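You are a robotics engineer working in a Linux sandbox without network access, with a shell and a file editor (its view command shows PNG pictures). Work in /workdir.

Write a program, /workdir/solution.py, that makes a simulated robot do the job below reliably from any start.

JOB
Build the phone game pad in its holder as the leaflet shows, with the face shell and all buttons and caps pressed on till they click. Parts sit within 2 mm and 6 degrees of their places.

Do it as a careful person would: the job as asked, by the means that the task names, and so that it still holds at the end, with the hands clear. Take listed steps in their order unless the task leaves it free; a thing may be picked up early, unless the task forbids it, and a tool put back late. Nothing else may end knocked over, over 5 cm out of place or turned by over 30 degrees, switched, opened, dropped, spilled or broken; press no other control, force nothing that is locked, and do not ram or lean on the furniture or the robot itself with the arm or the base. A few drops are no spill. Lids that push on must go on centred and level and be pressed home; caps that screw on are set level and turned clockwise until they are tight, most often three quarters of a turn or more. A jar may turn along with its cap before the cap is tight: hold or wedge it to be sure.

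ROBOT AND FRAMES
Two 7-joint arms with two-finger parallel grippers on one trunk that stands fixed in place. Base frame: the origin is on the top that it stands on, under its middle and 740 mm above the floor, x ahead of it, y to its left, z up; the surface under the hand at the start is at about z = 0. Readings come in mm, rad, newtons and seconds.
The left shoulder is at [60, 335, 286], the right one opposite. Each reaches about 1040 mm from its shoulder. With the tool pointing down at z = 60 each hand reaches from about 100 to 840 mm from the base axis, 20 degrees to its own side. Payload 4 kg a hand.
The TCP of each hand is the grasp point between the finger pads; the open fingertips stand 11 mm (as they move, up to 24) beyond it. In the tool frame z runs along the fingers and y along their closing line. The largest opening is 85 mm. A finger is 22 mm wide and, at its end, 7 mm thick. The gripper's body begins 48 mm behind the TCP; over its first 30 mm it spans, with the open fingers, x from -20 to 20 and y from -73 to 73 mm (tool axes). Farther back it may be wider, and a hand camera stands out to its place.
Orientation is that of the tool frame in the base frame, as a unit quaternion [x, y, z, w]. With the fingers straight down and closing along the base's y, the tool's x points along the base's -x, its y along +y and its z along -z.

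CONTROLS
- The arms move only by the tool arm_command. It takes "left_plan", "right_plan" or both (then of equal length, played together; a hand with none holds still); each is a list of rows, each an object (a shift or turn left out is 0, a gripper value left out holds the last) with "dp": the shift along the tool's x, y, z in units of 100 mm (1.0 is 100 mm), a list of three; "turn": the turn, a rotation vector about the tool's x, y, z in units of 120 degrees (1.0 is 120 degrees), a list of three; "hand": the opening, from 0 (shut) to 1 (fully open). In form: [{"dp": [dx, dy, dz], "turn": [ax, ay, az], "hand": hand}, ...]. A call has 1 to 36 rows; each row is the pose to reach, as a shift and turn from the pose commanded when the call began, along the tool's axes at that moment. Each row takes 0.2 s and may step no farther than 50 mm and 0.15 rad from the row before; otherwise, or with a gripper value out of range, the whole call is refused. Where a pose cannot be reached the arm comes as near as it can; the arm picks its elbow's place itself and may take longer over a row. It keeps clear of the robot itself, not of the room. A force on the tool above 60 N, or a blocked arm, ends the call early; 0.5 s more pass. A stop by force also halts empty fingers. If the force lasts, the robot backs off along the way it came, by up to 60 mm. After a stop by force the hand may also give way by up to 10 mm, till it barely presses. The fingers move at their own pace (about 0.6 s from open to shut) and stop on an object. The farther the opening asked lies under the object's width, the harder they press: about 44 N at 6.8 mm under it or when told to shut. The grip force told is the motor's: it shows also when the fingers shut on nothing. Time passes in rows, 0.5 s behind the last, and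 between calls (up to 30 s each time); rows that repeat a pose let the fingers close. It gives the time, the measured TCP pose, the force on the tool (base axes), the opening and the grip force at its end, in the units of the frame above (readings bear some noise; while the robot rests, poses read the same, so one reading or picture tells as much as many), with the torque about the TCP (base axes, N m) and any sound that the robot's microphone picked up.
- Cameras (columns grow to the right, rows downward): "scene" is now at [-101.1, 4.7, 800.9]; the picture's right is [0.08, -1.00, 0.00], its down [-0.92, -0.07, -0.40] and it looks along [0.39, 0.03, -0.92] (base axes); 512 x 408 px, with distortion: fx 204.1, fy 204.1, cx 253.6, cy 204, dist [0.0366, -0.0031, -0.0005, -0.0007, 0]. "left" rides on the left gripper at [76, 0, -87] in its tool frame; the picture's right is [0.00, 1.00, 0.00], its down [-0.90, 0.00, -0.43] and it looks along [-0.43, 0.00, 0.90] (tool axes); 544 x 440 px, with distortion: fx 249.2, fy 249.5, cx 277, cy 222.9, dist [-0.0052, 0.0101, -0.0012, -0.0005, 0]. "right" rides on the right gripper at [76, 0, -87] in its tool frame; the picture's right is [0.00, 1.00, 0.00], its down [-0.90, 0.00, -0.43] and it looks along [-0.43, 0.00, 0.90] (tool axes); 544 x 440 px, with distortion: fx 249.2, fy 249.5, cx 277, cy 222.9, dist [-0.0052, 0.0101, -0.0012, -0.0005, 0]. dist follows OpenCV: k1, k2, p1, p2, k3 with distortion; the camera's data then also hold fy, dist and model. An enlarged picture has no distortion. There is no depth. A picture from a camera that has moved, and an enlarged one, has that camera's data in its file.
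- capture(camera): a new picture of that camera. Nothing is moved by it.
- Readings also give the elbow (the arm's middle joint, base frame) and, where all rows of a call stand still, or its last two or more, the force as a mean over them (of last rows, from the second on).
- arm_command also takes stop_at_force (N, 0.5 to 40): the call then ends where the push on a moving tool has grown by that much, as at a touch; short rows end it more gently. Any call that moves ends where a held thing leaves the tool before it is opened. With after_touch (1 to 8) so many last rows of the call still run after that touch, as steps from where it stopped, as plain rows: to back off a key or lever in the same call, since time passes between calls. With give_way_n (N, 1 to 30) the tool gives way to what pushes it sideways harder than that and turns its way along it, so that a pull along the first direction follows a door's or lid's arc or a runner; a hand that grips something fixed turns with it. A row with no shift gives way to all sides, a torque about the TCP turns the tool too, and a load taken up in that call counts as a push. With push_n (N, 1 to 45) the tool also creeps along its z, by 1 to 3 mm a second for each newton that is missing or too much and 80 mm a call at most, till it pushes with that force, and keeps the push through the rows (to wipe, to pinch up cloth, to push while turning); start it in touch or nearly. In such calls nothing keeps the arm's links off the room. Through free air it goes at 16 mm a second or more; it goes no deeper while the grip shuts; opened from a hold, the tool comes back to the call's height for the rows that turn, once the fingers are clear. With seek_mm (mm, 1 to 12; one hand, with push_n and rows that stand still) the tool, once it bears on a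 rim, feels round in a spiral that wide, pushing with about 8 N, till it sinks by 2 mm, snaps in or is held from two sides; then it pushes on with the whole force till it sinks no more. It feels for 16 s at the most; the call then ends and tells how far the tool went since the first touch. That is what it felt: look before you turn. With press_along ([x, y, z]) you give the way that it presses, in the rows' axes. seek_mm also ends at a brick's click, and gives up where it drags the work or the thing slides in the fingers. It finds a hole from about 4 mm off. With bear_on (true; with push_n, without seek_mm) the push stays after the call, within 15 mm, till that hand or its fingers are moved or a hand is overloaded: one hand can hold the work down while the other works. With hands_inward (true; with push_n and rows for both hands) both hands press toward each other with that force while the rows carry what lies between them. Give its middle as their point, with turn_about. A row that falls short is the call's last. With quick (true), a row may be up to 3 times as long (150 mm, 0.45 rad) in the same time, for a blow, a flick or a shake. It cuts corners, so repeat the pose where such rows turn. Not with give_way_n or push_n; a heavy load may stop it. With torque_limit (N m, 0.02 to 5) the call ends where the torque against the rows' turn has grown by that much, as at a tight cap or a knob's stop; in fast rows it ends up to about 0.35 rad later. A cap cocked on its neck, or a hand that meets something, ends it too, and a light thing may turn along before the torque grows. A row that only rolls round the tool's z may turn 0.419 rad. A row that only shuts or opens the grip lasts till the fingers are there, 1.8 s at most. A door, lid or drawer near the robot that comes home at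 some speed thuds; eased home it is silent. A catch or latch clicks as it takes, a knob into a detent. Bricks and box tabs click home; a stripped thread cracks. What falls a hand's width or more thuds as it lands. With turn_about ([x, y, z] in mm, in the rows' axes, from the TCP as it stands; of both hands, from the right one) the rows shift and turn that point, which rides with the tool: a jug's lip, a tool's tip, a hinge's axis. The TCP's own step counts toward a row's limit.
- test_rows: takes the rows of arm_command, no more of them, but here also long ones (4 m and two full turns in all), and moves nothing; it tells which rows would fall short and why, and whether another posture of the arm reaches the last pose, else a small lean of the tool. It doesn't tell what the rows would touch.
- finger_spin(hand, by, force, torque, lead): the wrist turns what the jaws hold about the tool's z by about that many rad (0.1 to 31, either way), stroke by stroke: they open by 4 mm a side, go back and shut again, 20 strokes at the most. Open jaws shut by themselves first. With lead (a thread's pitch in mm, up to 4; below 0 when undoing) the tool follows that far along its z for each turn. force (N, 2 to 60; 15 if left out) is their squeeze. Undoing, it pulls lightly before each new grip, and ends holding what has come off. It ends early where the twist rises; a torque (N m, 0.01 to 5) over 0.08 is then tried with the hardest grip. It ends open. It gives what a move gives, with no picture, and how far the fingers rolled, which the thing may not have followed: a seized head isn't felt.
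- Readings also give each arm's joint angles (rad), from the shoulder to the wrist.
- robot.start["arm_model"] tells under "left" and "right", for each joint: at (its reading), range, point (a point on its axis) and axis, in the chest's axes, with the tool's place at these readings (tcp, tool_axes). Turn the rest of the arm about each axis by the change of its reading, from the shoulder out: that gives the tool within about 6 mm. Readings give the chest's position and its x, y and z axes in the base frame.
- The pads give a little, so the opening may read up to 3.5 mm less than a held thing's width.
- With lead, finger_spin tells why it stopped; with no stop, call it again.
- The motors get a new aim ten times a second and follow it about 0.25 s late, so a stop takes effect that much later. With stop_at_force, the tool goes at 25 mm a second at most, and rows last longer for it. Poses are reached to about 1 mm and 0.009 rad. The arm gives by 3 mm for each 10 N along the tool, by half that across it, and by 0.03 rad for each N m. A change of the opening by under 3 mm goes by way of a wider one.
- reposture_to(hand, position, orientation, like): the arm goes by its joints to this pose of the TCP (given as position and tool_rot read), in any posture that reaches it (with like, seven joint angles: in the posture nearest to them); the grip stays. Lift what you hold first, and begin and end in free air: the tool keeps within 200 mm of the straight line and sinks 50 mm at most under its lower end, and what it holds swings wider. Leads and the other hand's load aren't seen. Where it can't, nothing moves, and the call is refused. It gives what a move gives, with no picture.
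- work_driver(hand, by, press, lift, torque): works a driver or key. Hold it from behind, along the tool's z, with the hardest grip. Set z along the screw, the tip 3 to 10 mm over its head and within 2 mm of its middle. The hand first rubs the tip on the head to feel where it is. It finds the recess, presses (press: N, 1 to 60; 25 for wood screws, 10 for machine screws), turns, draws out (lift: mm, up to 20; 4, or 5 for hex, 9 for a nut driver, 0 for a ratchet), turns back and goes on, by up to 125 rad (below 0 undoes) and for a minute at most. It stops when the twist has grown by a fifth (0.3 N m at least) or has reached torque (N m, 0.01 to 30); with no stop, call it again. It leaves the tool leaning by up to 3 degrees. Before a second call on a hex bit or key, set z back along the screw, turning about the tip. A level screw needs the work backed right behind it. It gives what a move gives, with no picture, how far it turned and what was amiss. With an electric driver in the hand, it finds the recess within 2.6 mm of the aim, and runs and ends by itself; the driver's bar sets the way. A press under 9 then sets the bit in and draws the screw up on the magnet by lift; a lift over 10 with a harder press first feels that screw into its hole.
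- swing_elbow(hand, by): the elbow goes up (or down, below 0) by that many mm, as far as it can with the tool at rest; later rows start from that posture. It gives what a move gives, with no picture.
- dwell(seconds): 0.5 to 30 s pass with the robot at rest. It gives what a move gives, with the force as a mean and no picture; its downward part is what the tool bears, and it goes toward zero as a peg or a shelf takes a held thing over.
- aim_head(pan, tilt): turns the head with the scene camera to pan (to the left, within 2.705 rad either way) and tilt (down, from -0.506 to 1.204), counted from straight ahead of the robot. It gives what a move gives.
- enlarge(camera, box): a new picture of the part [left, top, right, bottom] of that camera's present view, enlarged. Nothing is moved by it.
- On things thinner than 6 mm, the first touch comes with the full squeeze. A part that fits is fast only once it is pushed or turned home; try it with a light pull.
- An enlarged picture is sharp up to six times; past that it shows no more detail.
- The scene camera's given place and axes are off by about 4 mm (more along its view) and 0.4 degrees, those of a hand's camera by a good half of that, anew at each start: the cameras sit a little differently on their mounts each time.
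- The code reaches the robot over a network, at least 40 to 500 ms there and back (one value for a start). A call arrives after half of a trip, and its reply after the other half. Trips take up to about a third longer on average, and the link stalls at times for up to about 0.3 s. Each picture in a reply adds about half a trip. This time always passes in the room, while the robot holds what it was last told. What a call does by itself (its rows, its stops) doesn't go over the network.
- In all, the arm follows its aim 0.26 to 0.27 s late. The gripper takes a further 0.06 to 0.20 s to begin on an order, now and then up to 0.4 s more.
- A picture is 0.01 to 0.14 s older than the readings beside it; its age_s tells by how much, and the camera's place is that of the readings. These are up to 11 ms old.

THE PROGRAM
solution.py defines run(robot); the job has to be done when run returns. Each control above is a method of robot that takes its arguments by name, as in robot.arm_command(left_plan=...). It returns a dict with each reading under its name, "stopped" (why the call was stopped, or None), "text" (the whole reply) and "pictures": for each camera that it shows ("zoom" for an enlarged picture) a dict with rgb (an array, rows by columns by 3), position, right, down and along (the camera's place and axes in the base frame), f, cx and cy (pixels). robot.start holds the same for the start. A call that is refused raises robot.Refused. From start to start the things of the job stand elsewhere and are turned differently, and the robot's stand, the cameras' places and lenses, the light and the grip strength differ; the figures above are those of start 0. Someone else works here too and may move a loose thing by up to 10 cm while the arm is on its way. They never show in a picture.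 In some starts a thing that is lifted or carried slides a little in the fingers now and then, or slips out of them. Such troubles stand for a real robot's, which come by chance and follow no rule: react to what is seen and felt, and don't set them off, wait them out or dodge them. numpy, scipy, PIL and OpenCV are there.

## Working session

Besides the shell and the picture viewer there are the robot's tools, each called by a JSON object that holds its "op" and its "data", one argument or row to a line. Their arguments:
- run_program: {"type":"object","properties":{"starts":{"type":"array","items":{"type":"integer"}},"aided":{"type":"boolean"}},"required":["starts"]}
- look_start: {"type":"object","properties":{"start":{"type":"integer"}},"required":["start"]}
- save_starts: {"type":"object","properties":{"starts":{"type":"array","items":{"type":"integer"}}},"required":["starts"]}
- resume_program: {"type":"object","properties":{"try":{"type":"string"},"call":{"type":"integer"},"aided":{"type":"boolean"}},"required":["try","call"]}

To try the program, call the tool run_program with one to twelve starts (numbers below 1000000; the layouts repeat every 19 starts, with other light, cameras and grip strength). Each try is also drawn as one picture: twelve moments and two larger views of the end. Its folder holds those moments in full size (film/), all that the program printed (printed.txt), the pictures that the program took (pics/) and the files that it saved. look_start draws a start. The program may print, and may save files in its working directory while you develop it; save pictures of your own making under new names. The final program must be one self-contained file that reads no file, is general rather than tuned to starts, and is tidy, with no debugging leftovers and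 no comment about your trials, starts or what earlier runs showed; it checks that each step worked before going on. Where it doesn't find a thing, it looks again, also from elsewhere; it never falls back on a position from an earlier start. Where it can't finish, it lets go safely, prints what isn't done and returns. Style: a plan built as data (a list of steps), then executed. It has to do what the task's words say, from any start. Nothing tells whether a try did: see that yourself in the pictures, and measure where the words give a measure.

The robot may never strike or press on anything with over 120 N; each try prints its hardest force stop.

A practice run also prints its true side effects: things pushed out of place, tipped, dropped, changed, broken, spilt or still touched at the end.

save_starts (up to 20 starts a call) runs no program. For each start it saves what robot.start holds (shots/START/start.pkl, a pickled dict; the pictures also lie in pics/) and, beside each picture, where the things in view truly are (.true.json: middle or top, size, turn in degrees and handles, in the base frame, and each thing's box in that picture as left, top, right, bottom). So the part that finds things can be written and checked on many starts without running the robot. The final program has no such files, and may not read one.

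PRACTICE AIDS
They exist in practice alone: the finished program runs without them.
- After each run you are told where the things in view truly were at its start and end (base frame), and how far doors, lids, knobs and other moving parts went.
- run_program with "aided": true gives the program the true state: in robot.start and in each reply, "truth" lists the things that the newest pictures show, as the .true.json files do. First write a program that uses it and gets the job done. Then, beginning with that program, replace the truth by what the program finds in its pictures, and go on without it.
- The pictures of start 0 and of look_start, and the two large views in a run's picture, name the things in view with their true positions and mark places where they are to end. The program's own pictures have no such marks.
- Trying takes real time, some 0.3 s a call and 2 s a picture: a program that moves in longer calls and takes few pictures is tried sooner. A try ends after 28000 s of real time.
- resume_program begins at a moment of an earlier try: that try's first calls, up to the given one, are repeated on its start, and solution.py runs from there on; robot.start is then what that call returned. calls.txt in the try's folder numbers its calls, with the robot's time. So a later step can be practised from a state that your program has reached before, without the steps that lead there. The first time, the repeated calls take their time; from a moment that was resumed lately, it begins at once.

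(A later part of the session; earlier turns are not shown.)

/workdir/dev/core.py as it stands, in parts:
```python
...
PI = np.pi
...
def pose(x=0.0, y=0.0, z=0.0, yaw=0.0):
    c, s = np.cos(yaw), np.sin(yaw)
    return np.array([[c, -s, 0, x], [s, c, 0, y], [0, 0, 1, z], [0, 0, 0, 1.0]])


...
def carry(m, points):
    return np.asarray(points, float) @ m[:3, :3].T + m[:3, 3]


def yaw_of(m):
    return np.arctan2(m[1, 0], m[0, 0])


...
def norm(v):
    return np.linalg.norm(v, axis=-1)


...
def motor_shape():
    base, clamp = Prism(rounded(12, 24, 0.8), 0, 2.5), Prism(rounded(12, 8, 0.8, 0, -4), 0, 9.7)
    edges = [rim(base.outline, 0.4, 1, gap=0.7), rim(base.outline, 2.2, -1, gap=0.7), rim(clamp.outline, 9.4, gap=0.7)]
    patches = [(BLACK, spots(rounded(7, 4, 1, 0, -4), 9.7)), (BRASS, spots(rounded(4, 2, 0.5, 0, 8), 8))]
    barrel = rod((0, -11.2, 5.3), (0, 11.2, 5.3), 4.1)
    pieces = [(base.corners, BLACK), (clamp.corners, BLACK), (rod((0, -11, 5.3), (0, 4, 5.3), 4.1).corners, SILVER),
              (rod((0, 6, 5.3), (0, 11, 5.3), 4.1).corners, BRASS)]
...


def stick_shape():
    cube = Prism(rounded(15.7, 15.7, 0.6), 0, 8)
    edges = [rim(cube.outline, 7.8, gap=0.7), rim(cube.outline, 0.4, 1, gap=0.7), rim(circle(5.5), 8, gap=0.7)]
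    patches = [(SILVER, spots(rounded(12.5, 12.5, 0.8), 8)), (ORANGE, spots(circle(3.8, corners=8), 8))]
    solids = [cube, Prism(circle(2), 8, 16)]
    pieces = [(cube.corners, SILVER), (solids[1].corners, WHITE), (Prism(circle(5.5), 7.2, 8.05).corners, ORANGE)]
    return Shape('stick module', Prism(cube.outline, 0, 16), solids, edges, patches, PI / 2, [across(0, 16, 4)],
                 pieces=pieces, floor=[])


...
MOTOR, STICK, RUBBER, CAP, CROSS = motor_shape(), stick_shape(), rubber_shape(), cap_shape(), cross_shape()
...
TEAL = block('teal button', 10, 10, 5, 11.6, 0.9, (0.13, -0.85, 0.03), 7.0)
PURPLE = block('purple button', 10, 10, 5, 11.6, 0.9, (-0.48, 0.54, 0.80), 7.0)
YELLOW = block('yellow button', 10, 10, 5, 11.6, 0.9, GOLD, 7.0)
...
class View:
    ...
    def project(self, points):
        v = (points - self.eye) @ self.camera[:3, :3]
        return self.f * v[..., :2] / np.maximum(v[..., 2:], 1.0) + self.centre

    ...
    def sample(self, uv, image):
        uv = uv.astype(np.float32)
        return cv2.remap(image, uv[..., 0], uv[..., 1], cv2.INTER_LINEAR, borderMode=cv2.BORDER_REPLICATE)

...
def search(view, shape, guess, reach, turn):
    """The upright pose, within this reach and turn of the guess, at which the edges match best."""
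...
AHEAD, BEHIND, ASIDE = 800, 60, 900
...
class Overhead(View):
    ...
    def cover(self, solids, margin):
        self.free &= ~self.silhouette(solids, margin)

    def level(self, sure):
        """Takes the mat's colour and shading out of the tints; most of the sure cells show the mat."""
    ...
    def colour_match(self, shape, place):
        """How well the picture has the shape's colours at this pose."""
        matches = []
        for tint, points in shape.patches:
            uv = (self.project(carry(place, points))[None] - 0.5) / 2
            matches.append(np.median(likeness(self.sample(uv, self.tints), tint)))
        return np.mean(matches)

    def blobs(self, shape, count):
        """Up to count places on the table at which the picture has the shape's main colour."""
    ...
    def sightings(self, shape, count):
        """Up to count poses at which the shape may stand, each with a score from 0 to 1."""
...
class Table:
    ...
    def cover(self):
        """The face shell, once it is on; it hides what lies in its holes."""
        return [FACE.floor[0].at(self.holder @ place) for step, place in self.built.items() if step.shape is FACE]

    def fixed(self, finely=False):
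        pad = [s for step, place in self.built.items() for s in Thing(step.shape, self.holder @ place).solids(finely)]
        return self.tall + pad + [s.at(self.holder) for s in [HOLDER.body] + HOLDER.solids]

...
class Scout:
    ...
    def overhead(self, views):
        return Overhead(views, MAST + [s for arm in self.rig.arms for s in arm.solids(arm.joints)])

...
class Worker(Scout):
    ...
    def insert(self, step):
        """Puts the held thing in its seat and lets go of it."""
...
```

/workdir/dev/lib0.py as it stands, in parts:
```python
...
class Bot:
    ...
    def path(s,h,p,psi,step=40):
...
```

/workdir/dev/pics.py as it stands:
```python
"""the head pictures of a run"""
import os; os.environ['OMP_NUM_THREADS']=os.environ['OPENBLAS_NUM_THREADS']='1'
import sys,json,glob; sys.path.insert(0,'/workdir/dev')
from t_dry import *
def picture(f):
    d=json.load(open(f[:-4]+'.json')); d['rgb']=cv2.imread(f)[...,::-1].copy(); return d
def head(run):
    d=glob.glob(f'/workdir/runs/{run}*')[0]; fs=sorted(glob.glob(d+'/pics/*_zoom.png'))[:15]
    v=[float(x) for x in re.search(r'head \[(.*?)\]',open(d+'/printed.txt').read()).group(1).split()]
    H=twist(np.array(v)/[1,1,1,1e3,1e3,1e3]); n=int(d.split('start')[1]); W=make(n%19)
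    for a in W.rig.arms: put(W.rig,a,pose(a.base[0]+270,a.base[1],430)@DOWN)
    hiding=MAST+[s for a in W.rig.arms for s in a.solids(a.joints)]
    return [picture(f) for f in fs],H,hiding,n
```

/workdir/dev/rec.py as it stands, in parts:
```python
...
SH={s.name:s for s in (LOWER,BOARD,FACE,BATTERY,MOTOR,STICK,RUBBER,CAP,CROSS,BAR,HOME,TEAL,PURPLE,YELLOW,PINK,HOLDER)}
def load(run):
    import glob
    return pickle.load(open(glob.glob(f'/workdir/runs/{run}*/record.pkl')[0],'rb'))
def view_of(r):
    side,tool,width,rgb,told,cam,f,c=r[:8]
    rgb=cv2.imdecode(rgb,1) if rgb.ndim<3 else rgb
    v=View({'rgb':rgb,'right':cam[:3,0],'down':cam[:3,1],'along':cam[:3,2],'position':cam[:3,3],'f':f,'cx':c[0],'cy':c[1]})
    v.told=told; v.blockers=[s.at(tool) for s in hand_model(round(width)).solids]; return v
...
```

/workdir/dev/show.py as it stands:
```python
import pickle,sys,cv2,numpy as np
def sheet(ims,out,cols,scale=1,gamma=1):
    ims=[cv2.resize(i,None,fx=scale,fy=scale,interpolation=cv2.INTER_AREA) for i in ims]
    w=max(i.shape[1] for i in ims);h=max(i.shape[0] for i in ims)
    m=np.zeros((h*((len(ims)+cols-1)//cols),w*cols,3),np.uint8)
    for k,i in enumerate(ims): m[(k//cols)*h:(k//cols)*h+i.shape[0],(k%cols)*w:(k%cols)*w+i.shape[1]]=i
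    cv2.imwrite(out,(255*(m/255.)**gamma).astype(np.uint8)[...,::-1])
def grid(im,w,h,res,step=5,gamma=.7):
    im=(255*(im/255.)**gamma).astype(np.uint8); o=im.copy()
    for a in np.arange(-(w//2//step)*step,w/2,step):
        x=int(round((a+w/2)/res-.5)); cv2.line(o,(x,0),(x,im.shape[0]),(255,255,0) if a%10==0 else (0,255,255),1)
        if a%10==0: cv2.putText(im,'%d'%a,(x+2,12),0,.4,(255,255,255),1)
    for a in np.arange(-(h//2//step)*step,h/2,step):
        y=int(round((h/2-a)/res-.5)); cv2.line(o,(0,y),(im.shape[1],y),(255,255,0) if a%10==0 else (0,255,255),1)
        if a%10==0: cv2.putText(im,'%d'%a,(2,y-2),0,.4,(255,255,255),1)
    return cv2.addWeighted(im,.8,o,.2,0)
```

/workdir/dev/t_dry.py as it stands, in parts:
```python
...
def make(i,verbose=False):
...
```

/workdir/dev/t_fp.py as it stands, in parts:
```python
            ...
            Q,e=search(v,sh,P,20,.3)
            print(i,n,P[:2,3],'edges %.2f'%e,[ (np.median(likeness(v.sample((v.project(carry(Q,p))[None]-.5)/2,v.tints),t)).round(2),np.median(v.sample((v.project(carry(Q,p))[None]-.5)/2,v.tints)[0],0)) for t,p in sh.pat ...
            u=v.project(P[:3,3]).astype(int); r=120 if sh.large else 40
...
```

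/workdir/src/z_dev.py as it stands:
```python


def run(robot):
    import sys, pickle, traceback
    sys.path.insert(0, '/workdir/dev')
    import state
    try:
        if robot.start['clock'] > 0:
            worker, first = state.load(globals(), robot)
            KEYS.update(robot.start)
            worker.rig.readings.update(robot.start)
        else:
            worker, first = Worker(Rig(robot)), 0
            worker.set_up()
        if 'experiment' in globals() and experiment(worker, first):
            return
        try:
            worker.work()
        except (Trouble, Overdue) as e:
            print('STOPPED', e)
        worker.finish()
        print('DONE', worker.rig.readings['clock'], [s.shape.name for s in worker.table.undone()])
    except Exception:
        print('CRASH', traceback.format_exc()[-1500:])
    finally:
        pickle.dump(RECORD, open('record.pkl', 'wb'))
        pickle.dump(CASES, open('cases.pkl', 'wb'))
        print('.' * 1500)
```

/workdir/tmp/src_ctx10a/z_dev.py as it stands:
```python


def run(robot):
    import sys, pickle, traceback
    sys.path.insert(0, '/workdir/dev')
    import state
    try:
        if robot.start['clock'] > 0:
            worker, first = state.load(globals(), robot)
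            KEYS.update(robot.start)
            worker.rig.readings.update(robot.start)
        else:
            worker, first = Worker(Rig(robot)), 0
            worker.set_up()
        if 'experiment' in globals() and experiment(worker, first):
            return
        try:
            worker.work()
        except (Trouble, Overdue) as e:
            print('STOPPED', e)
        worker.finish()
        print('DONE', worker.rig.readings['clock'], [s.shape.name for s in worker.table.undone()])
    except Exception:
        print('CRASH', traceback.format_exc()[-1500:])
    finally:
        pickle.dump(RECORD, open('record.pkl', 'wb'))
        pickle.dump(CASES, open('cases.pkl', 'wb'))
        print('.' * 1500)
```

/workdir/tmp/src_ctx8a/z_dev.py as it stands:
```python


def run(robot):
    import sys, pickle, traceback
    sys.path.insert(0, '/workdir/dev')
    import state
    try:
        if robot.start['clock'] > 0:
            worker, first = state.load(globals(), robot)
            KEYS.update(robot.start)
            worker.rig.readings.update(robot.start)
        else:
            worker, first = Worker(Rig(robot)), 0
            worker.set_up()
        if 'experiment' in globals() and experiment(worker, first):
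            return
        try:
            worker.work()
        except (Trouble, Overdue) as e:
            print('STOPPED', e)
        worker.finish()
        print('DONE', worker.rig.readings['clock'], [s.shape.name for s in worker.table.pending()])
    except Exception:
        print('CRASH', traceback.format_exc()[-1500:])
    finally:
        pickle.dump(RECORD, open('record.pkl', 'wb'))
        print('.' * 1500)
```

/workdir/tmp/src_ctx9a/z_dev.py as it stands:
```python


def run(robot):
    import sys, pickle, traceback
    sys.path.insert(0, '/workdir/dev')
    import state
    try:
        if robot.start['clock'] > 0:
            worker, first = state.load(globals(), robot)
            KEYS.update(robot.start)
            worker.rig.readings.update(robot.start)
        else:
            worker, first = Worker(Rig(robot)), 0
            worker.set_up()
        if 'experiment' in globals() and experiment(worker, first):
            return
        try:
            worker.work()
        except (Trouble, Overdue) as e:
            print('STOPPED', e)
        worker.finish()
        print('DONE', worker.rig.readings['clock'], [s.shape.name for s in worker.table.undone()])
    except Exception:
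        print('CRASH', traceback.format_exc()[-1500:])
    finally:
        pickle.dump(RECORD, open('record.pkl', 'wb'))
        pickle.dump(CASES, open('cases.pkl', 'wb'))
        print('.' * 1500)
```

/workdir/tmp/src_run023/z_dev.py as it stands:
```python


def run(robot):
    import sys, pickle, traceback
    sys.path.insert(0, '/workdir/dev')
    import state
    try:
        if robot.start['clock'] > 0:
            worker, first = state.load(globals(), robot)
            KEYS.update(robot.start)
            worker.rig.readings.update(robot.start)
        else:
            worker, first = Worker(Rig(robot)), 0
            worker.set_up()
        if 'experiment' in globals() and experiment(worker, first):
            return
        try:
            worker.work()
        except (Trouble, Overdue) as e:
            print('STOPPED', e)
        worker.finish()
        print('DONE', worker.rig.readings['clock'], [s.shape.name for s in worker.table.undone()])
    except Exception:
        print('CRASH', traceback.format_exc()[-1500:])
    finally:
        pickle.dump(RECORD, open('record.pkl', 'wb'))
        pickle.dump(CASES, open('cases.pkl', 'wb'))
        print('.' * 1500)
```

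```bash
cd /workdir && cat > tmp/g1.py <<'EOF'
import sys; sys.path.insert(0,'/workdir/dev')
from pics import *
from rec import load,view_of
def one(a):
    run,k,name,xy=a; r=load(run)[k]; v=view_of(r); n=int(run.split('start')[1]); W=make(n%19); S=SH[name]
    arm=W.rig.arms[r[0]=='right']; put(W.rig,arm,r[1]); o=W.overhead([v]); o.free&=W.table.mat; o.cover(W.table.fixed(),2); o.level(o.free)
    place,e=search(o,S,pose(*xy),10,PI); out=[run,k,name,place[:2,3].round(),'edges %.2f'%e,'col %.2f'%max(o.colour_match(S,place@pose(yaw=t)) for t in (0,PI))]
    for tint,pts in S.patches:
        uv=(o.project(carry(place,pts))[None]-0.5)/2; out+=[np.median(o.sample(uv,o.tints)[0],0).round(2),tint]
    out+=['free',o.free[int((AHEAD-xy[0])/2),int((ASIDE-xy[1])/2)],[(round(float(s),2),tuple(p[:2,3].round())) for s,p in o.sightings(S,3)]]
    return out
R=load('023_start320')
for k,r in enumerate(R[12:62],12):
    if norm(r[1][:2,3]-[600,460])<140: print(k,r[0],r[1][:3,3].round())
for a in [('023_start313',12,'purple button',(178,-508)),('023_start313',16,'stick module',(122,84)),('023_start320',17,'rumble motor',(572,451))]: print(*one(a))
EOF
timeout 250 python3 tmp/g1.py | sed 's/np.float64//g' | cut -c1-300
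```

```text
17 left [611. 545. 189.]
59 left [611. 546. 189.]
60 left [501. 415. 225.]
61 left [544. 444. 225.]
023_start313 12 purple button [ 188. -514.] edges 0.78 col 0.26 [0.22 0.24 0.29] (-0.48, 0.54, 0.8) free True [(0.39, ((188.0), (-514.0)))]
023_start313 16 stick module [122.  84.] edges 0.70 col 0.38 [0.5  0.11 0.03] (0.31, 0.09, 0.07) [ 0.49  0.26 -0.08] (-0.05, 0.63, -0.65) free True [(0.11, ((118.0), (-157.0))), (0.11, ((139.0), (-160.0))), (0.44, ((122.0), (84.0)))]
023_start320 17 rumble motor [573. 451.] edges 0.63 col 0.78 [-0.72  0.09  0.05] (-0.68, 0.11, 0.08) [-0.23  0.3  -0.85] (-0.15, 0.32, -0.75) free True [(0.26, ((571.0), (455.0))), (0.2, ((403.0), (599.0)))]
```

```bash
cd /workdir && cat >> tmp/g1.py <<'EOF'
ims=[]
for run,k,xy in (('023_start320',17,(572,451)),('023_start313',12,(188,-514))):
    r=load(run)[k]; v=view_of(r); W=make(int(run[-3:])%19); put(W.rig,W.rig.arms[r[0]=='right'],r[1]); o=W.overhead([v]); i,j=AHEAD-xy[0],ASIDE-xy[1]
    ims+=[cv2.resize(v.rgb,(400,324)),cv2.resize(o.rgb[i-40:i+41,j-50:j+50],(400,324),interpolation=cv2.INTER_NEAREST)]
    if k==17:
        o.free&=W.table.mat; o.cover(W.table.fixed(),2); o.level(o.free); print(o.blobs(MOTOR,3))
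        for b in o.blobs(MOTOR,1):
            p,e=search(o,MOTOR,pose(*b[:2]),4+0.4*MOTOR.radius,PI); print(p[:2,3],np.degrees(yaw_of(p)),e,[o.colour_match(MOTOR,p@pose(yaw=t)) for t in (0,PI)])
cv2.imwrite('tmp/rec.png',np.hstack(ims)[...,::-1])
EOF
timeout 250 python3 tmp/g1.py | sed 's/np.float64//g' | cut -c1-300 | tail -2
```

```text
[array([575.4 , 448.35,   9.7 ]), array([401.69, 596.97,   9.7 ])]
[570.6  454.75] -159.23076923076923 0.62554723 [np.float32(0.00094396685), np.float32(0.17262568)]
```

View /workdir/tmp/rec.png

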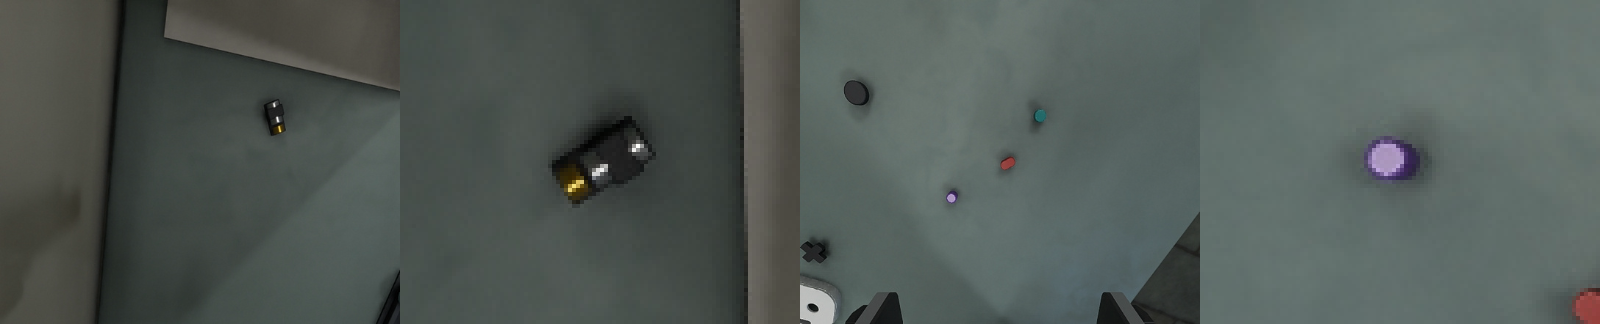

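```bash
cd /workdir && wc -l src/* && cat build.sh
```

```text
   240 src/a_head.py
   224 src/b_parts.py
   470 src/c_vision.py
   252 src/d_robot.py
   196 src/e_table.py
   368 src/f_plan.py
   605 src/g_work.py
    28 src/z_dev.py
  2383 total
#!/bin/bash
# build.sh [final | extra.py]: dev/core.py always has the #D lines; solution.py has them (and the dev driver) unless "final"
cd /workdir; cat src/[a-y]_*.py > dev/core.py
if [ "$1" = final ]; then grep -v '#D$' dev/core.py | python3 -c "
import sys,re
s=sys.stdin.read(); s=re.sub(r'\n{4,}','\n\n\n',s); print(s.rstrip())" > solution.py
else cat dev/core.py src/z_dev.py $1 > solution.py; fi
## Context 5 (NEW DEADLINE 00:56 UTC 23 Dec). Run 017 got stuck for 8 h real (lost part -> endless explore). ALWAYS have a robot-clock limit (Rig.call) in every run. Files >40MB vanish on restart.
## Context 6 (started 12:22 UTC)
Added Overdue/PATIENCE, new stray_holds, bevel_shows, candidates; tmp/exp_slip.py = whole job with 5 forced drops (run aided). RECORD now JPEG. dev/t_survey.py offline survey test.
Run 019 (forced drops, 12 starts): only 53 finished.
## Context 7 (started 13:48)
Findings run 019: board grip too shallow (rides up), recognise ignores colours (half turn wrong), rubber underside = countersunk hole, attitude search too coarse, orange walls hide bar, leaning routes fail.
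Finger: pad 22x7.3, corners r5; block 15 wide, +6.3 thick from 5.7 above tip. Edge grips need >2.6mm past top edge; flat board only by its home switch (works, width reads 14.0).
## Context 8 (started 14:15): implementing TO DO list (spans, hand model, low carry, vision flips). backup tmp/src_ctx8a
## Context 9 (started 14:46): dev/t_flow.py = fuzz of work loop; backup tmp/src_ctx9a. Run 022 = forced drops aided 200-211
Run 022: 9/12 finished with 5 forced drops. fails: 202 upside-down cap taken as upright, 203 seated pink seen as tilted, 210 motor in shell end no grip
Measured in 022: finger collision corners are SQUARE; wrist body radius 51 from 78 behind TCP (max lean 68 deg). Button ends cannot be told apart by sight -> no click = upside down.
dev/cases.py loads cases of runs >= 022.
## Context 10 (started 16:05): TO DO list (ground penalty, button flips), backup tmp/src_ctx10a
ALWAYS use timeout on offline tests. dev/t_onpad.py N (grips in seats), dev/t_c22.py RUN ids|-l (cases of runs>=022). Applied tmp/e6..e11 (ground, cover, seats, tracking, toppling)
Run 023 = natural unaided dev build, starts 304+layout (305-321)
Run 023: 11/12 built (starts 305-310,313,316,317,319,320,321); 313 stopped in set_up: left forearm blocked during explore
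```

```bash
cd /workdir && cat src/a_head.py src/b_parts.py
```

```text
"""Builds the phone game pad in its holder, step by step as the leaflet shows.

Lengths are in mm and angles in rad; poses are 4 x 4 matrices in the base frame.
A part's frame has its origin in the middle of its underside. In the built pad, x runs
toward the play buttons and y away from the thumb sticks.
"""
import re
from collections import Counter, namedtuple
from contextlib import contextmanager
from copy import copy
from dataclasses import dataclass, replace
from functools import lru_cache
from itertools import islice, product, takewhile
from operator import itemgetter, lt

import cv2
import numpy as np
from numpy.lib.stride_tricks import sliding_window_view
from scipy import ndimage
from scipy.sparse.csgraph import dijkstra
from scipy.spatial import ConvexHull
from scipy.spatial.transform import Rotation

PI = np.pi
DOWN = np.diag([1.0, -1.0, -1.0, 1.0])
first = itemgetter(0)
np.set_printoptions(suppress=True, precision=2, linewidth=160)  #D
RECORD, CASES = [], []  #D


def log(*words):  #D
    print(' ', *[('%.2f' % w) if isinstance(w, (float, np.floating)) else w for w in words], flush=True)  #D


class Trouble(Exception):
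    """Something did not go as it should."""


class Refusal(Trouble):
    """A move or call is not possible; nothing has moved."""


class Slip(Trouble):
    """The held thing has left the fingers."""


class Overdue(Exception):
    """The time allowed for the job has run out."""


# ---------------------------------------------------------------- geometry

def pose(x=0.0, y=0.0, z=0.0, yaw=0.0):
    c, s = np.cos(yaw), np.sin(yaw)
    return np.array([[c, -s, 0, x], [s, c, 0, y], [0, 0, 1, z], [0, 0, 0, 1.0]])


def twist(v):
    """The pose made of the shift v[:3] and the rotation vector v[3:]."""
    m = np.eye(4)
    m[:3, 3] = v[:3]
    m[:3, :3] = cv2.Rodrigues(np.array(v[3:6], float))[0]
    return m


def lean(angle):
    """The turn about y that tips z toward x."""
    return twist([0, 0, 0, 0, angle, 0])


def untwist(m):
    return np.r_[m[:3, 3], Rotation.from_matrix(m[:3, :3]).as_rotvec()]


def inv(m):
    return np.linalg.inv(m)


def between(a, b, share):
    return a @ twist(share * untwist(inv(a) @ b))


def carry(m, points):
    return np.asarray(points, float) @ m[:3, :3].T + m[:3, 3]


def yaw_of(m):
    return np.arctan2(m[1, 0], m[0, 0])


def tilt_of(m):
    return np.arccos(np.clip(m[2, 2], -1, 1))


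def wrap(angle, period=2 * PI):
    return (angle + period / 2) % period - period / 2


def norm(v):
    return np.linalg.norm(v, axis=-1)


def apart(a, b):
    """The level distance of two poses."""
    return norm(a[:2, 3] - b[:2, 3])


def rounded(length, width, radius=0.0, x=0.0, y=0.0):
    """The outline of a rectangle with round corners, anticlockwise."""
    points = []
    for k, (sx, sy) in enumerate(((1, 1), (-1, 1), (-1, -1), (1, -1))):
        for a in np.linspace(0, PI / 2, 7 if radius > 1.5 else 2) + k * PI / 2:
            points.append((x + sx * (length / 2 - radius) + radius * np.cos(a),
                           y + sy * (width / 2 - radius) + radius * np.sin(a)))
    points = np.array(points)
    return points[norm(points - np.roll(points, 1, 0)) > 1e-6]


def circle(radius, x=0.0, y=0.0, corners=24):
    a = np.arange(corners) * 2 * PI / corners
    return np.c_[x + radius * np.cos(a), y + radius * np.sin(a)]


def bounds_of(points, margin=0.0):
    """The lowest and the highest corner of the box round the points."""
    return (points.min(0) - margin).tolist(), (points.max(0) + margin).tolist()


class Prism:
    """A solid over a convex outline, from one height to another."""

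    def __init__(self, outline, low, high):
        self.outline, self.low, self.high = outline, low, high
        side = np.roll(outline, -1, 0) - outline
        out = np.c_[side[:, 1], -side[:, 0], np.zeros(len(side))] / norm(side)[:, None]
        self.normals = np.r_[out, [[0, 0, 1], [0, 0, -1]]]
        self.offsets = np.r_[(out[:, :2] * outline).sum(1), high, -low]
        self.corners = np.array([(*p, z) for z in (low, high) for p in outline])
        self.bounds = bounds_of(self.corners)

    def at(self, place):
        """The same solid, moved to a pose."""
        moved = copy(self)
        moved.normals = self.normals @ place[:3, :3].T
        moved.offsets = self.offsets + moved.normals @ place[:3, 3]
        moved.corners = carry(place, self.corners)
        moved.bounds = bounds_of(moved.corners)
        return moved

    def distance(self, points):
        """About how far the points lie outside."""
        d = points @ self.normals.T - self.offsets
        side, end = d[..., :-2].max(-1), d[..., -2:].max(-1)
        return np.where((side > 0) & (end > 0), np.hypot(side, end), np.maximum(side, end))

    def hides(self, points, eye, margin=-0.3):
        """Whether the solid, grown by the margin, stands between the points and the eye."""
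        depth = self.offsets + margin - points @ self.normals.T
        rate = (eye - points) @ self.normals.T
        t = depth / np.where(np.abs(rate) < 1e-9, 1e-9, rate)
        enter = np.where(rate < -1e-9, t, 0).max(-1)
        leave = np.where(rate >= -1e-9, t, 1).min(-1)
        return enter < leave


def box(x0, x1, y0, y1, z0, z1):
    return Prism(np.array([(x0, y0), (x1, y0), (x1, y1), (x0, y1)], float), z0, z1)


def rod(a, b, radius, beyond=0.0):
    """A round bar from a to b that reaches a little beyond both."""
    a, b = np.array(a, float), np.array(b, float)
    along = (b - a) / norm(b - a)
    side = np.cross(along, np.eye(3)[np.abs(along).argmin()])
    side /= norm(side)
    place = np.eye(4)
    place[:3] = np.c_[side, np.cross(along, side), along, a]
    return Prism(circle(radius * 1.02, corners=12), -beyond, norm(b - a) + beyond).at(place)


def clearance(points, solids, enough):
    """The least distance of the points from the solids, up to as much as is enough."""
    low, high = bounds_of(points, enough)
    near = [s for s in solids if all(map(lt, s.bounds[0], high)) and all(map(lt, low, s.bounds[1]))]
    return min([enough] + [s.distance(points).min() for s in near])


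def grid(*axes):
    return np.stack(np.meshgrid(*axes, indexing='ij'), -1)


def rim(outline, z, facing=0, closed=True, gap=1.5):
    """Sample points along a level edge, as rows of place, direction and two sides from which it is seen.

    Facing 1 marks an edge that is seen only from outside the outline, -1 only from inside.
    """
    ends = np.r_[outline, outline[:1]] if closed else np.asarray(outline, float)
    way = np.r_[0, np.cumsum(norm(np.diff(ends, axis=0)))]
    count = max(int(way[-1] / gap), 2)
    s = (np.arange(count) + 0.5) * way[-1] / count
    k = np.searchsorted(way, s) - 1
    along = np.c_[(ends[k + 1] - ends[k]) / (way[k + 1] - way[k])[:, None], np.zeros(count)]
    place = np.c_[ends[k], np.full(count, z)] + along * (s - way[k])[:, None]
    side = facing * np.cross(along, [0, 0, 1]) + [0, 0, facing == 0]
    return np.c_[place, along, side, side]


def line(x0, y0, x1, y1, z, facing=0, gap=1.5):
    return rim([(x0, y0), (x1, y1)], z, facing, False, gap)


def mirrored(edge):
    """The edge with its three mirror images about the x and y axes."""
    return np.vstack([edge * np.tile([sx, sy, 1], 4) for sx in (1, -1) for sy in (1, -1)])


class Piece(Prism):
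    """A convex piece of a thing in one tint, with sample points on its edges and its faces."""

    def __init__(self, corners, tint, gap):
        hull = ConvexHull(corners)
        planes = hull.equations[np.unique(hull.equations.round(4) + 0, axis=0, return_index=True)[1]]
        self.corners, self.tint, self.normals, self.offsets = corners, tint, planes[:, :3], -planes[:, 3]
        self.bounds, edges = bounds_of(corners), []
        for (face, k), other in np.ndenumerate(hull.neighbors):
            sides, (a, b) = hull.equations[[face, other], :3], corners[np.delete(hull.simplices[face], k)]
            if other > face and sides[0] @ sides[1] < 0.9999:
                count = round(norm(b - a) / gap)
                edges += [np.r_[a + (b - a) * (n + 0.5) / count, (b - a) / norm(b - a), sides.ravel()] for n in range(count)]
        self.edges = np.reshape(edges, (-1, 12))
        step = 1.5 * gap
        points = grid(*[np.arange(low - 0.37 * step, high + step, step) for low, high in zip(corners.min(0), corners.max(0))])
        points = points.reshape(-1, 3)
        heights = points @ self.normals.T - self.offsets
        near, face = np.nonzero(np.abs(heights) < step / 2)
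        points = points[near] - heights[near, face, None] * self.normals[face]
        on_face = (points @ self.normals.T - self.offsets).max(1) < 1e-3
        self.faces = np.c_[points, step ** 2 * self.normals[face]][on_face]


# ---------------------------------------------------------------- the parts

# A tint is a colour against the mat's, in logarithms: brightness, then red and blue less green.
WHITE, SILVER, GREY = (0.48, 0.10, 0.05), (0.31, 0.09, 0.07), (-0.07, 0.09, 0.11)
SLATE, BLACK, GREEN = (-0.40, 0.10, 0.11), (-0.68, 0.11, 0.08), (-0.27, -0.50, -0.27)
ORANGE, BRASS, RED = (-0.05, 0.63, -0.65), (-0.15, 0.32, -0.75), (-0.65, 1.10, 0.0)
BLUE, GOLD = (0.40, -0.15, 0.15), (0.30, 0.28, -1.25)
NEUTRAL = np.float32([0.10, 0.07])


# A way to take a part: the frame in which the fingertips close along y, the width between them,
# and the points of the knob that they close on, if not on the whole part.
Span = namedtuple('Span', 'frame width knob')


def across(turn, width, tip, knob=None):
    """The span for a turn of the hand, with the fingertips at this height over the part's underside."""
    x, y = (0, 0) if knob is None else knob[:, :2].mean(0)
    return Span(pose(x, y, tip, turn), width, knob)


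@dataclass(eq=False)
class Shape:
    """A kind of thing: what it looks like and how the fingers can take it."""
    name: str
    body: Prism                   # a solid that encloses it
    solids: list                  # what stands up from it, hiding edges or barring fingers
    edges: list                   # those that show well when it stands upright
    patches: list                 # tints, each with points that have it; the main one first
    period: float = 2 * PI        # the turn that maps it on itself; 0 if it is round
    spans: list = None            # the best first
    rest: float = 0.0             # the height of the stand that it comes on
    even: tuple = ()              # sets of points that look even only if it lies the right way round
    pieces: list = None           # its convex pieces, each as corners and tint
    floor: list = None            # the solids from which the others stand up
    plain: bool = False           # whether only a bevel tells its underside from its top

    def __post_init__(self):
        self.edges = np.vstack(self.edges)
        self.height, self.radius = self.body.high, norm(self.body.outline).max()
        self.large, self.flat = bool(self.radius > 50), bool(self.height < self.radius / 2)
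        self.pieces = [Piece(corners, tint, max(0.7, self.radius / 20))
                       for corners, tint in self.pieces or [(self.body.corners, self.patches[0][0])]]
        self.floor = [self.body] if self.floor is None else self.floor
        self.points = np.vstack([piece.corners for piece in self.pieces])
        self.middle = (self.points.min(0) + self.points.max(0)) / 2
        self.size, self.area = norm(self.points - self.middle).max(), ConvexHull(self.points).area / 4
        self.overturn = pose(*self.middle) @ DOWN @ pose(*-self.middle)
        self.tumbled = copy(self)     # as it shows from any side
        if not self.large:
            self.tumbled.solids, self.tumbled.edges = self.pieces, np.vstack([piece.edges for piece in self.pieces])


def spots(outline, z):
    return np.c_[outline, np.full(len(outline), z)]


def bevelled(length, width, radius, low, high, bevel):
    """The corners of a rounded block with a bevel round its underside."""
    return np.vstack([spots(rounded(length - 2 * inset, width - 2 * inset, max(radius - inset, 0)), z)
                      for inset, z in ((bevel, low), (0, low + bevel), (0, high))])


def block(name, length, width, radius, height, bevel, tint, tip, marks=()):
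    """A plain part with a bevel round its underside, and maybe coloured marks on its top."""
    body = Prism(rounded(length, width, radius), 0, height)
    gap = np.clip(length / 25, 0.5, 1)
    edges = [rim(body.outline, height, 0, gap=gap), rim(body.outline, bevel, 1, gap=gap)]
    patches = [(tint, spots(body.outline[::2] * 0.5, height))]
    patches += [(mark, spots((outline + (outline.min(0) + outline.max(0)) / 2) / 2, height)) for outline, mark in marks]
    pieces = [(bevelled(length, width, radius, 0, height, bevel), tint)]
    pieces += [(np.r_[spots(outline, height - 0.1), spots(outline, height + 0.05)], mark) for outline, mark in marks]
    return Shape(name, body, [body], edges, patches, 2 * PI if marks else PI * (length > width),
                 [across(0, width, tip), across(PI / 2, length, tip)], pieces=pieces, plain=not marks)


def holder_shape():
    plate = rounded(200, 110, 7)
    walls = [Prism(rounded(45, 4.7, 0, x, y), 12, 17.6) for x in (-52.7, 52.7) for y in (-32.9, 32.9)]
    walls += [Prism(rounded(4.7, 61, 0, x, 0), 12, 17.6) for x in (-72.9, 72.9)]
    edges = [rim(plate, 12, -1, gap=4),
             *[mirrored(line(74, 35.3, 31, 35.3, z, facing)) for z, facing in ((17.6, -1), (12, 1))],
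             *[mirrored(line(75.25, 0, 75.25, 34, z, facing)) for z, facing in ((17.6, -1), (12, 1))]]
    patches = [(SLATE, spots(rounded(176, 88, 9), 12)), (ORANGE, mirrored(line(35, 33, 70, 33, 17, gap=8))[:, :3])]
    return Shape('holder', Prism(plate, 0, 12), walls, edges, patches, PI)


def lower_shape():
    outline = rounded(139.6, 59.6, 19.8)
    posts = [Prism(circle(3, x, y), 2, 12) for x in (-29, 29) for y in (-22, 22)]
    pins = [Prism(circle(2.1, x, -22), 12, 17.5) for x in (-29, 29)]
    edges = [rim(outline, 10.4, -1, gap=2.5), rim(rounded(140, 60, 20), 0.3, 1, gap=2.5),
             rim(rounded(136, 56, 18), 2, -1, gap=2.5),
             mirrored(line(21.4, 0, 21.4, 14, 2, -1)), mirrored(line(22.9, 0, 22.9, 15, 4.4, -1)),
             mirrored(line(21, 14.4, 12, 14.4, 2, -1)), mirrored(line(22, 15.9, 12, 15.9, 4.4, -1)),
             mirrored(line(50, 12.4, 39, 12.4, 2, -1)), mirrored(line(52, 13.9, 37, 13.9, 4.4, -1)),
             np.vstack([rim(p.outline, 12, 0, gap=1) for p in posts])]
    tops = [spots(np.r_[circle(1, x, 22), circle(2, x, 22)], 12) for x in (-29, 29)]
    inner, outer = rounded(136, 56, 18), rounded(141.6, 61.6, 20.8)
    floor = [Prism(outline, 0, 2.5)]
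    floor += [Prism(np.array([inner[k - 1], outer[k - 1], outer[k], inner[k]]), 0, 10.4) for k in range(len(inner))]
    return Shape('lower shell', Prism(outline, 0, 12), posts + pins, edges, [(GREY, spots(rounded(116, 16, 8), 2))],
                 spans=[across(0, 60, 2.5)], even=tops, pieces=[(Prism(outline, 0, 10.4).corners, GREY)], floor=floor)


def board_shape():
    outline = rounded(135, 55, 18)
    switches = [Prism(rounded(13.5, 5.5, 0, x, y), 1.6, 6.6) for x, y in ((-34, 22.5), (0, 14), (34, 22.5))]
    brackets = [Prism(rounded(19.8, 19.8, 0, x, -12), 1.6, 4.2) for x in (-16.3, 16.3)]
    edges = [rim(outline, 1.5, -1, gap=2.5), rim(outline, 0, 1, gap=2.5),
             *[rim(s.outline, 6.6, 0, gap=1) for s in switches],
             *[rim(circle(2.6, x, -22), 1.6, 0, gap=1) for x in (-29, 29)],
             *[rim(circle(2.4, x, -2), 4, 0, gap=1) for x in (-46, 46)]]
    slab = Prism(outline, 0, 1.6)
    knob = switches[1].corners
    spans = [across(0, 55, -3.5), across(PI / 2, 13.5, 2.4, knob), across(0, 5.5, 2.4, knob)]
    return Shape('circuit board', Prism(outline, 0, 6.6), switches + brackets, edges,
                 [(GREEN, spots(rounded(126, 44, 16), 1.6))], spans=spans, rest=11,
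                 pieces=[(slab.corners, GREEN)], floor=[slab])


def face_shape():
    holes = [rounded(23.2, 7.2, 2.5, -34, 22.4), rounded(23.2, 7.2, 2.5, 34, 22.4), rounded(14.8, 8.8, 4.3, 0, 13.9),
             circle(6, -16.4, -12), circle(6, 16.4, -12), circle(6.4, -45.8, -2)]
    buttons = [(34.4, -2), (46, 9.6), (57.6, -2), (46, -13.6)]
    outline = rounded(140, 60, 20)
    edges = [rim(outline, 16, 0, gap=2.5), *[rim(h, 15.8, 1) for h in holes], *[rim(h, 13.4, -1) for h in holes],
             *[rim(circle(7.1, *b), 16.4) for b in buttons]]
    patches = [(WHITE, spots([(x, 4) for x in range(-30, 21, 5)] + [(x, -25) for x in range(-45, 46, 15)], 16))]
    return Shape('face shell', Prism(outline, 0, 16.4), [], edges, patches, spans=[across(0, 60, 5)],
                 floor=[Prism(outline, 0, 15.3)])


def motor_shape():
    base, clamp = Prism(rounded(12, 24, 0.8), 0, 2.5), Prism(rounded(12, 8, 0.8, 0, -4), 0, 9.7)
    edges = [rim(base.outline, 0.4, 1, gap=0.7), rim(base.outline, 2.2, -1, gap=0.7), rim(clamp.outline, 9.4, gap=0.7)]
    patches = [(BLACK, spots(rounded(7, 4, 1, 0, -4), 9.7)), (BRASS, spots(rounded(4, 2, 0.5, 0, 8), 8))]
    barrel = rod((0, -11.2, 5.3), (0, 11.2, 5.3), 4.1)
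    pieces = [(base.corners, BLACK), (clamp.corners, BLACK), (rod((0, -11, 5.3), (0, 4, 5.3), 4.1).corners, SILVER),
              (rod((0, 6, 5.3), (0, 11, 5.3), 4.1).corners, BRASS)]
    return Shape('rumble motor', Prism(base.outline, 0, 9.7), [base, clamp, barrel], edges, patches,
                 spans=[across(PI / 2, 12, 4.5), across(0, 23, 4.5, barrel.corners)], pieces=pieces, floor=[])


def stick_shape():
    cube = Prism(rounded(15.7, 15.7, 0.6), 0, 8)
    edges = [rim(cube.outline, 7.8, gap=0.7), rim(cube.outline, 0.4, 1, gap=0.7), rim(circle(5.5), 8, gap=0.7)]
    patches = [(SILVER, spots(rounded(12.5, 12.5, 0.8), 8)), (ORANGE, spots(circle(3.8, corners=8), 8))]
    solids = [cube, Prism(circle(2), 8, 16)]
    pieces = [(cube.corners, SILVER), (solids[1].corners, WHITE), (Prism(circle(5.5), 7.2, 8.05).corners, ORANGE)]
    return Shape('stick module', Prism(cube.outline, 0, 16), solids, edges, patches, PI / 2, [across(0, 16, 4)],
                 pieces=pieces, floor=[])


def rubber_shape():
    body = Prism(circle(16.5, corners=48), 0, 5)
    edges = [rim(body.outline, 5, gap=1), rim(body.outline, 0, 1, gap=1), rim(circle(2.7), 5, gap=0.7)]
    return Shape('contact rubber', body, [body], edges, [(BLUE, spots(circle(10, corners=8), 5))],
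                 0, [across(0, 33, 1)], rest=11)


def cap_shape():
    disc = Prism(circle(9, corners=48), 7, 14.6)
    edges = [rim(disc.outline, 14.2, -1, gap=0.7), rim(disc.outline, 7, 1, gap=0.7)]
    pieces = [(bevelled(17.9, 17.9, 8.95, 7.5, 14.6, 0.7), BLACK), (Prism(circle(4.5), 0, 8.5).corners, BLACK)]
    return Shape('thumb cap', Prism(circle(9), 0, 14.6), [disc], edges, [(BLACK, spots(circle(6, corners=8), 14.6))],
                 0, [across(0, 18, 8.5)], pieces=pieces)


def cross_shape():
    arms = [Prism(rounded(24.6, 8.1, 1), 9.2, 14.6), Prism(rounded(8.1, 24.6, 1), 9.2, 14.6)]
    edges = np.vstack([rim(arm.outline, z, facing, gap=0.7) for arm in arms for z, facing in ((14.45, -1), (9.2, 1))])
    return Shape('direction cross', Prism(circle(13), 0, 14.6), arms, [edges[np.abs(edges[:, :2]).max(1) > 4.5]],
                 [(BLACK, spots(circle(9, corners=4), 14.6))], PI / 2, [across(0, 25, 9.8), across(PI / 4, 22.5, 9.8)],
                 pieces=[(s.corners, BLACK) for s in arms + [Prism(circle(5.6), 0, 9.7)]], floor=[])


HOLDER, LOWER, BOARD, FACE = holder_shape(), lower_shape(), board_shape(), face_shape()
BATTERY = block('battery', 41.7, 27.7, 2, 7.6, 0.5, WHITE, 2.8, [(np.minimum(rounded(41.7, 27.7, 2), (-16.3, 14)), GOLD)])
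MOTOR, STICK, RUBBER, CAP, CROSS = motor_shape(), stick_shape(), rubber_shape(), cap_shape(), cross_shape()
BAR = block('shoulder bar', 22, 6.2, 2.2, 11.6, 0.75, ORANGE, 7.0)
HOME = block('home button', 13.8, 7.8, 3.7, 10.8, 0.85, RED, 6.0)
TEAL = block('teal button', 10, 10, 5, 11.6, 0.9, (0.13, -0.85, 0.03), 7.0)
PURPLE = block('purple button', 10, 10, 5, 11.6, 0.9, (-0.48, 0.54, 0.80), 7.0)
YELLOW = block('yellow button', 10, 10, 5, 11.6, 0.9, GOLD, 7.0)
PINK = block('pink button', 10, 10, 5, 11.6, 0.9, (0.0, 0.52, 0.27), 7.0)


# ---------------------------------------------------------------- the plan

@dataclass(eq=False)
class Step:
    shape: Shape
    onto: Shape
    seat: np.ndarray              # in the frame of the part that it goes onto
    depth: float                  # the height over the seat at which it starts to fit in
    let_go: float = 0.0           # the height over the seat at which the fingers let go of it
    press: float = 0.0            # the force that presses it on, if it has to click


PLAN = [
    Step(LOWER, HOLDER, pose(0, 0, 12), 6),
    Step(BATTERY, LOWER, pose(0, 0, 2), 3),
    Step(MOTOR, LOWER, pose(-44.5, 0, 2.2), 3),
    Step(MOTOR, LOWER, pose(44.5, 0, 2.2), 3),
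    Step(BOARD, LOWER, pose(0, 0, 12.5), 6, 2.0),
    Step(RUBBER, BOARD, pose(-46, -2, 1.6), 3),
    Step(RUBBER, BOARD, pose(46, -2, 1.6), 3),
    Step(STICK, BOARD, pose(-16.3, -12, 1.9), 3),
    Step(STICK, BOARD, pose(16.3, -12, 1.9), 3),
    Step(FACE, LOWER, pose(0, 0, 10.8), 11, 0.0, 15),
    Step(HOME, FACE, pose(0, 13.9, 9.4), 7, 3.0, 8),
    Step(BAR, FACE, pose(-34, 22.4, 8.8), 7.5, 2.8, 8),
    Step(BAR, FACE, pose(34, 22.4, 8.8), 7.5, 2.8, 8),
    Step(PURPLE, FACE, pose(46, 9.6, 9.3), 7, 2.3, 8),
    Step(TEAL, FACE, pose(34.4, -2, 9.3), 7, 2.3, 8),
    Step(PINK, FACE, pose(46, -13.6, 9.3), 7, 2.3, 8),
    Step(YELLOW, FACE, pose(57.6, -2, 9.3), 7, 2.3, 8),
    Step(CROSS, FACE, pose(-45.8, -2, 9.3), 7, 0.0, 8),
    Step(CAP, FACE, pose(-16.35, -12, 13.0), 7, 0.0, 8),
    Step(CAP, FACE, pose(16.35, -12, 13.0), 7, 0.0, 8),
]
```

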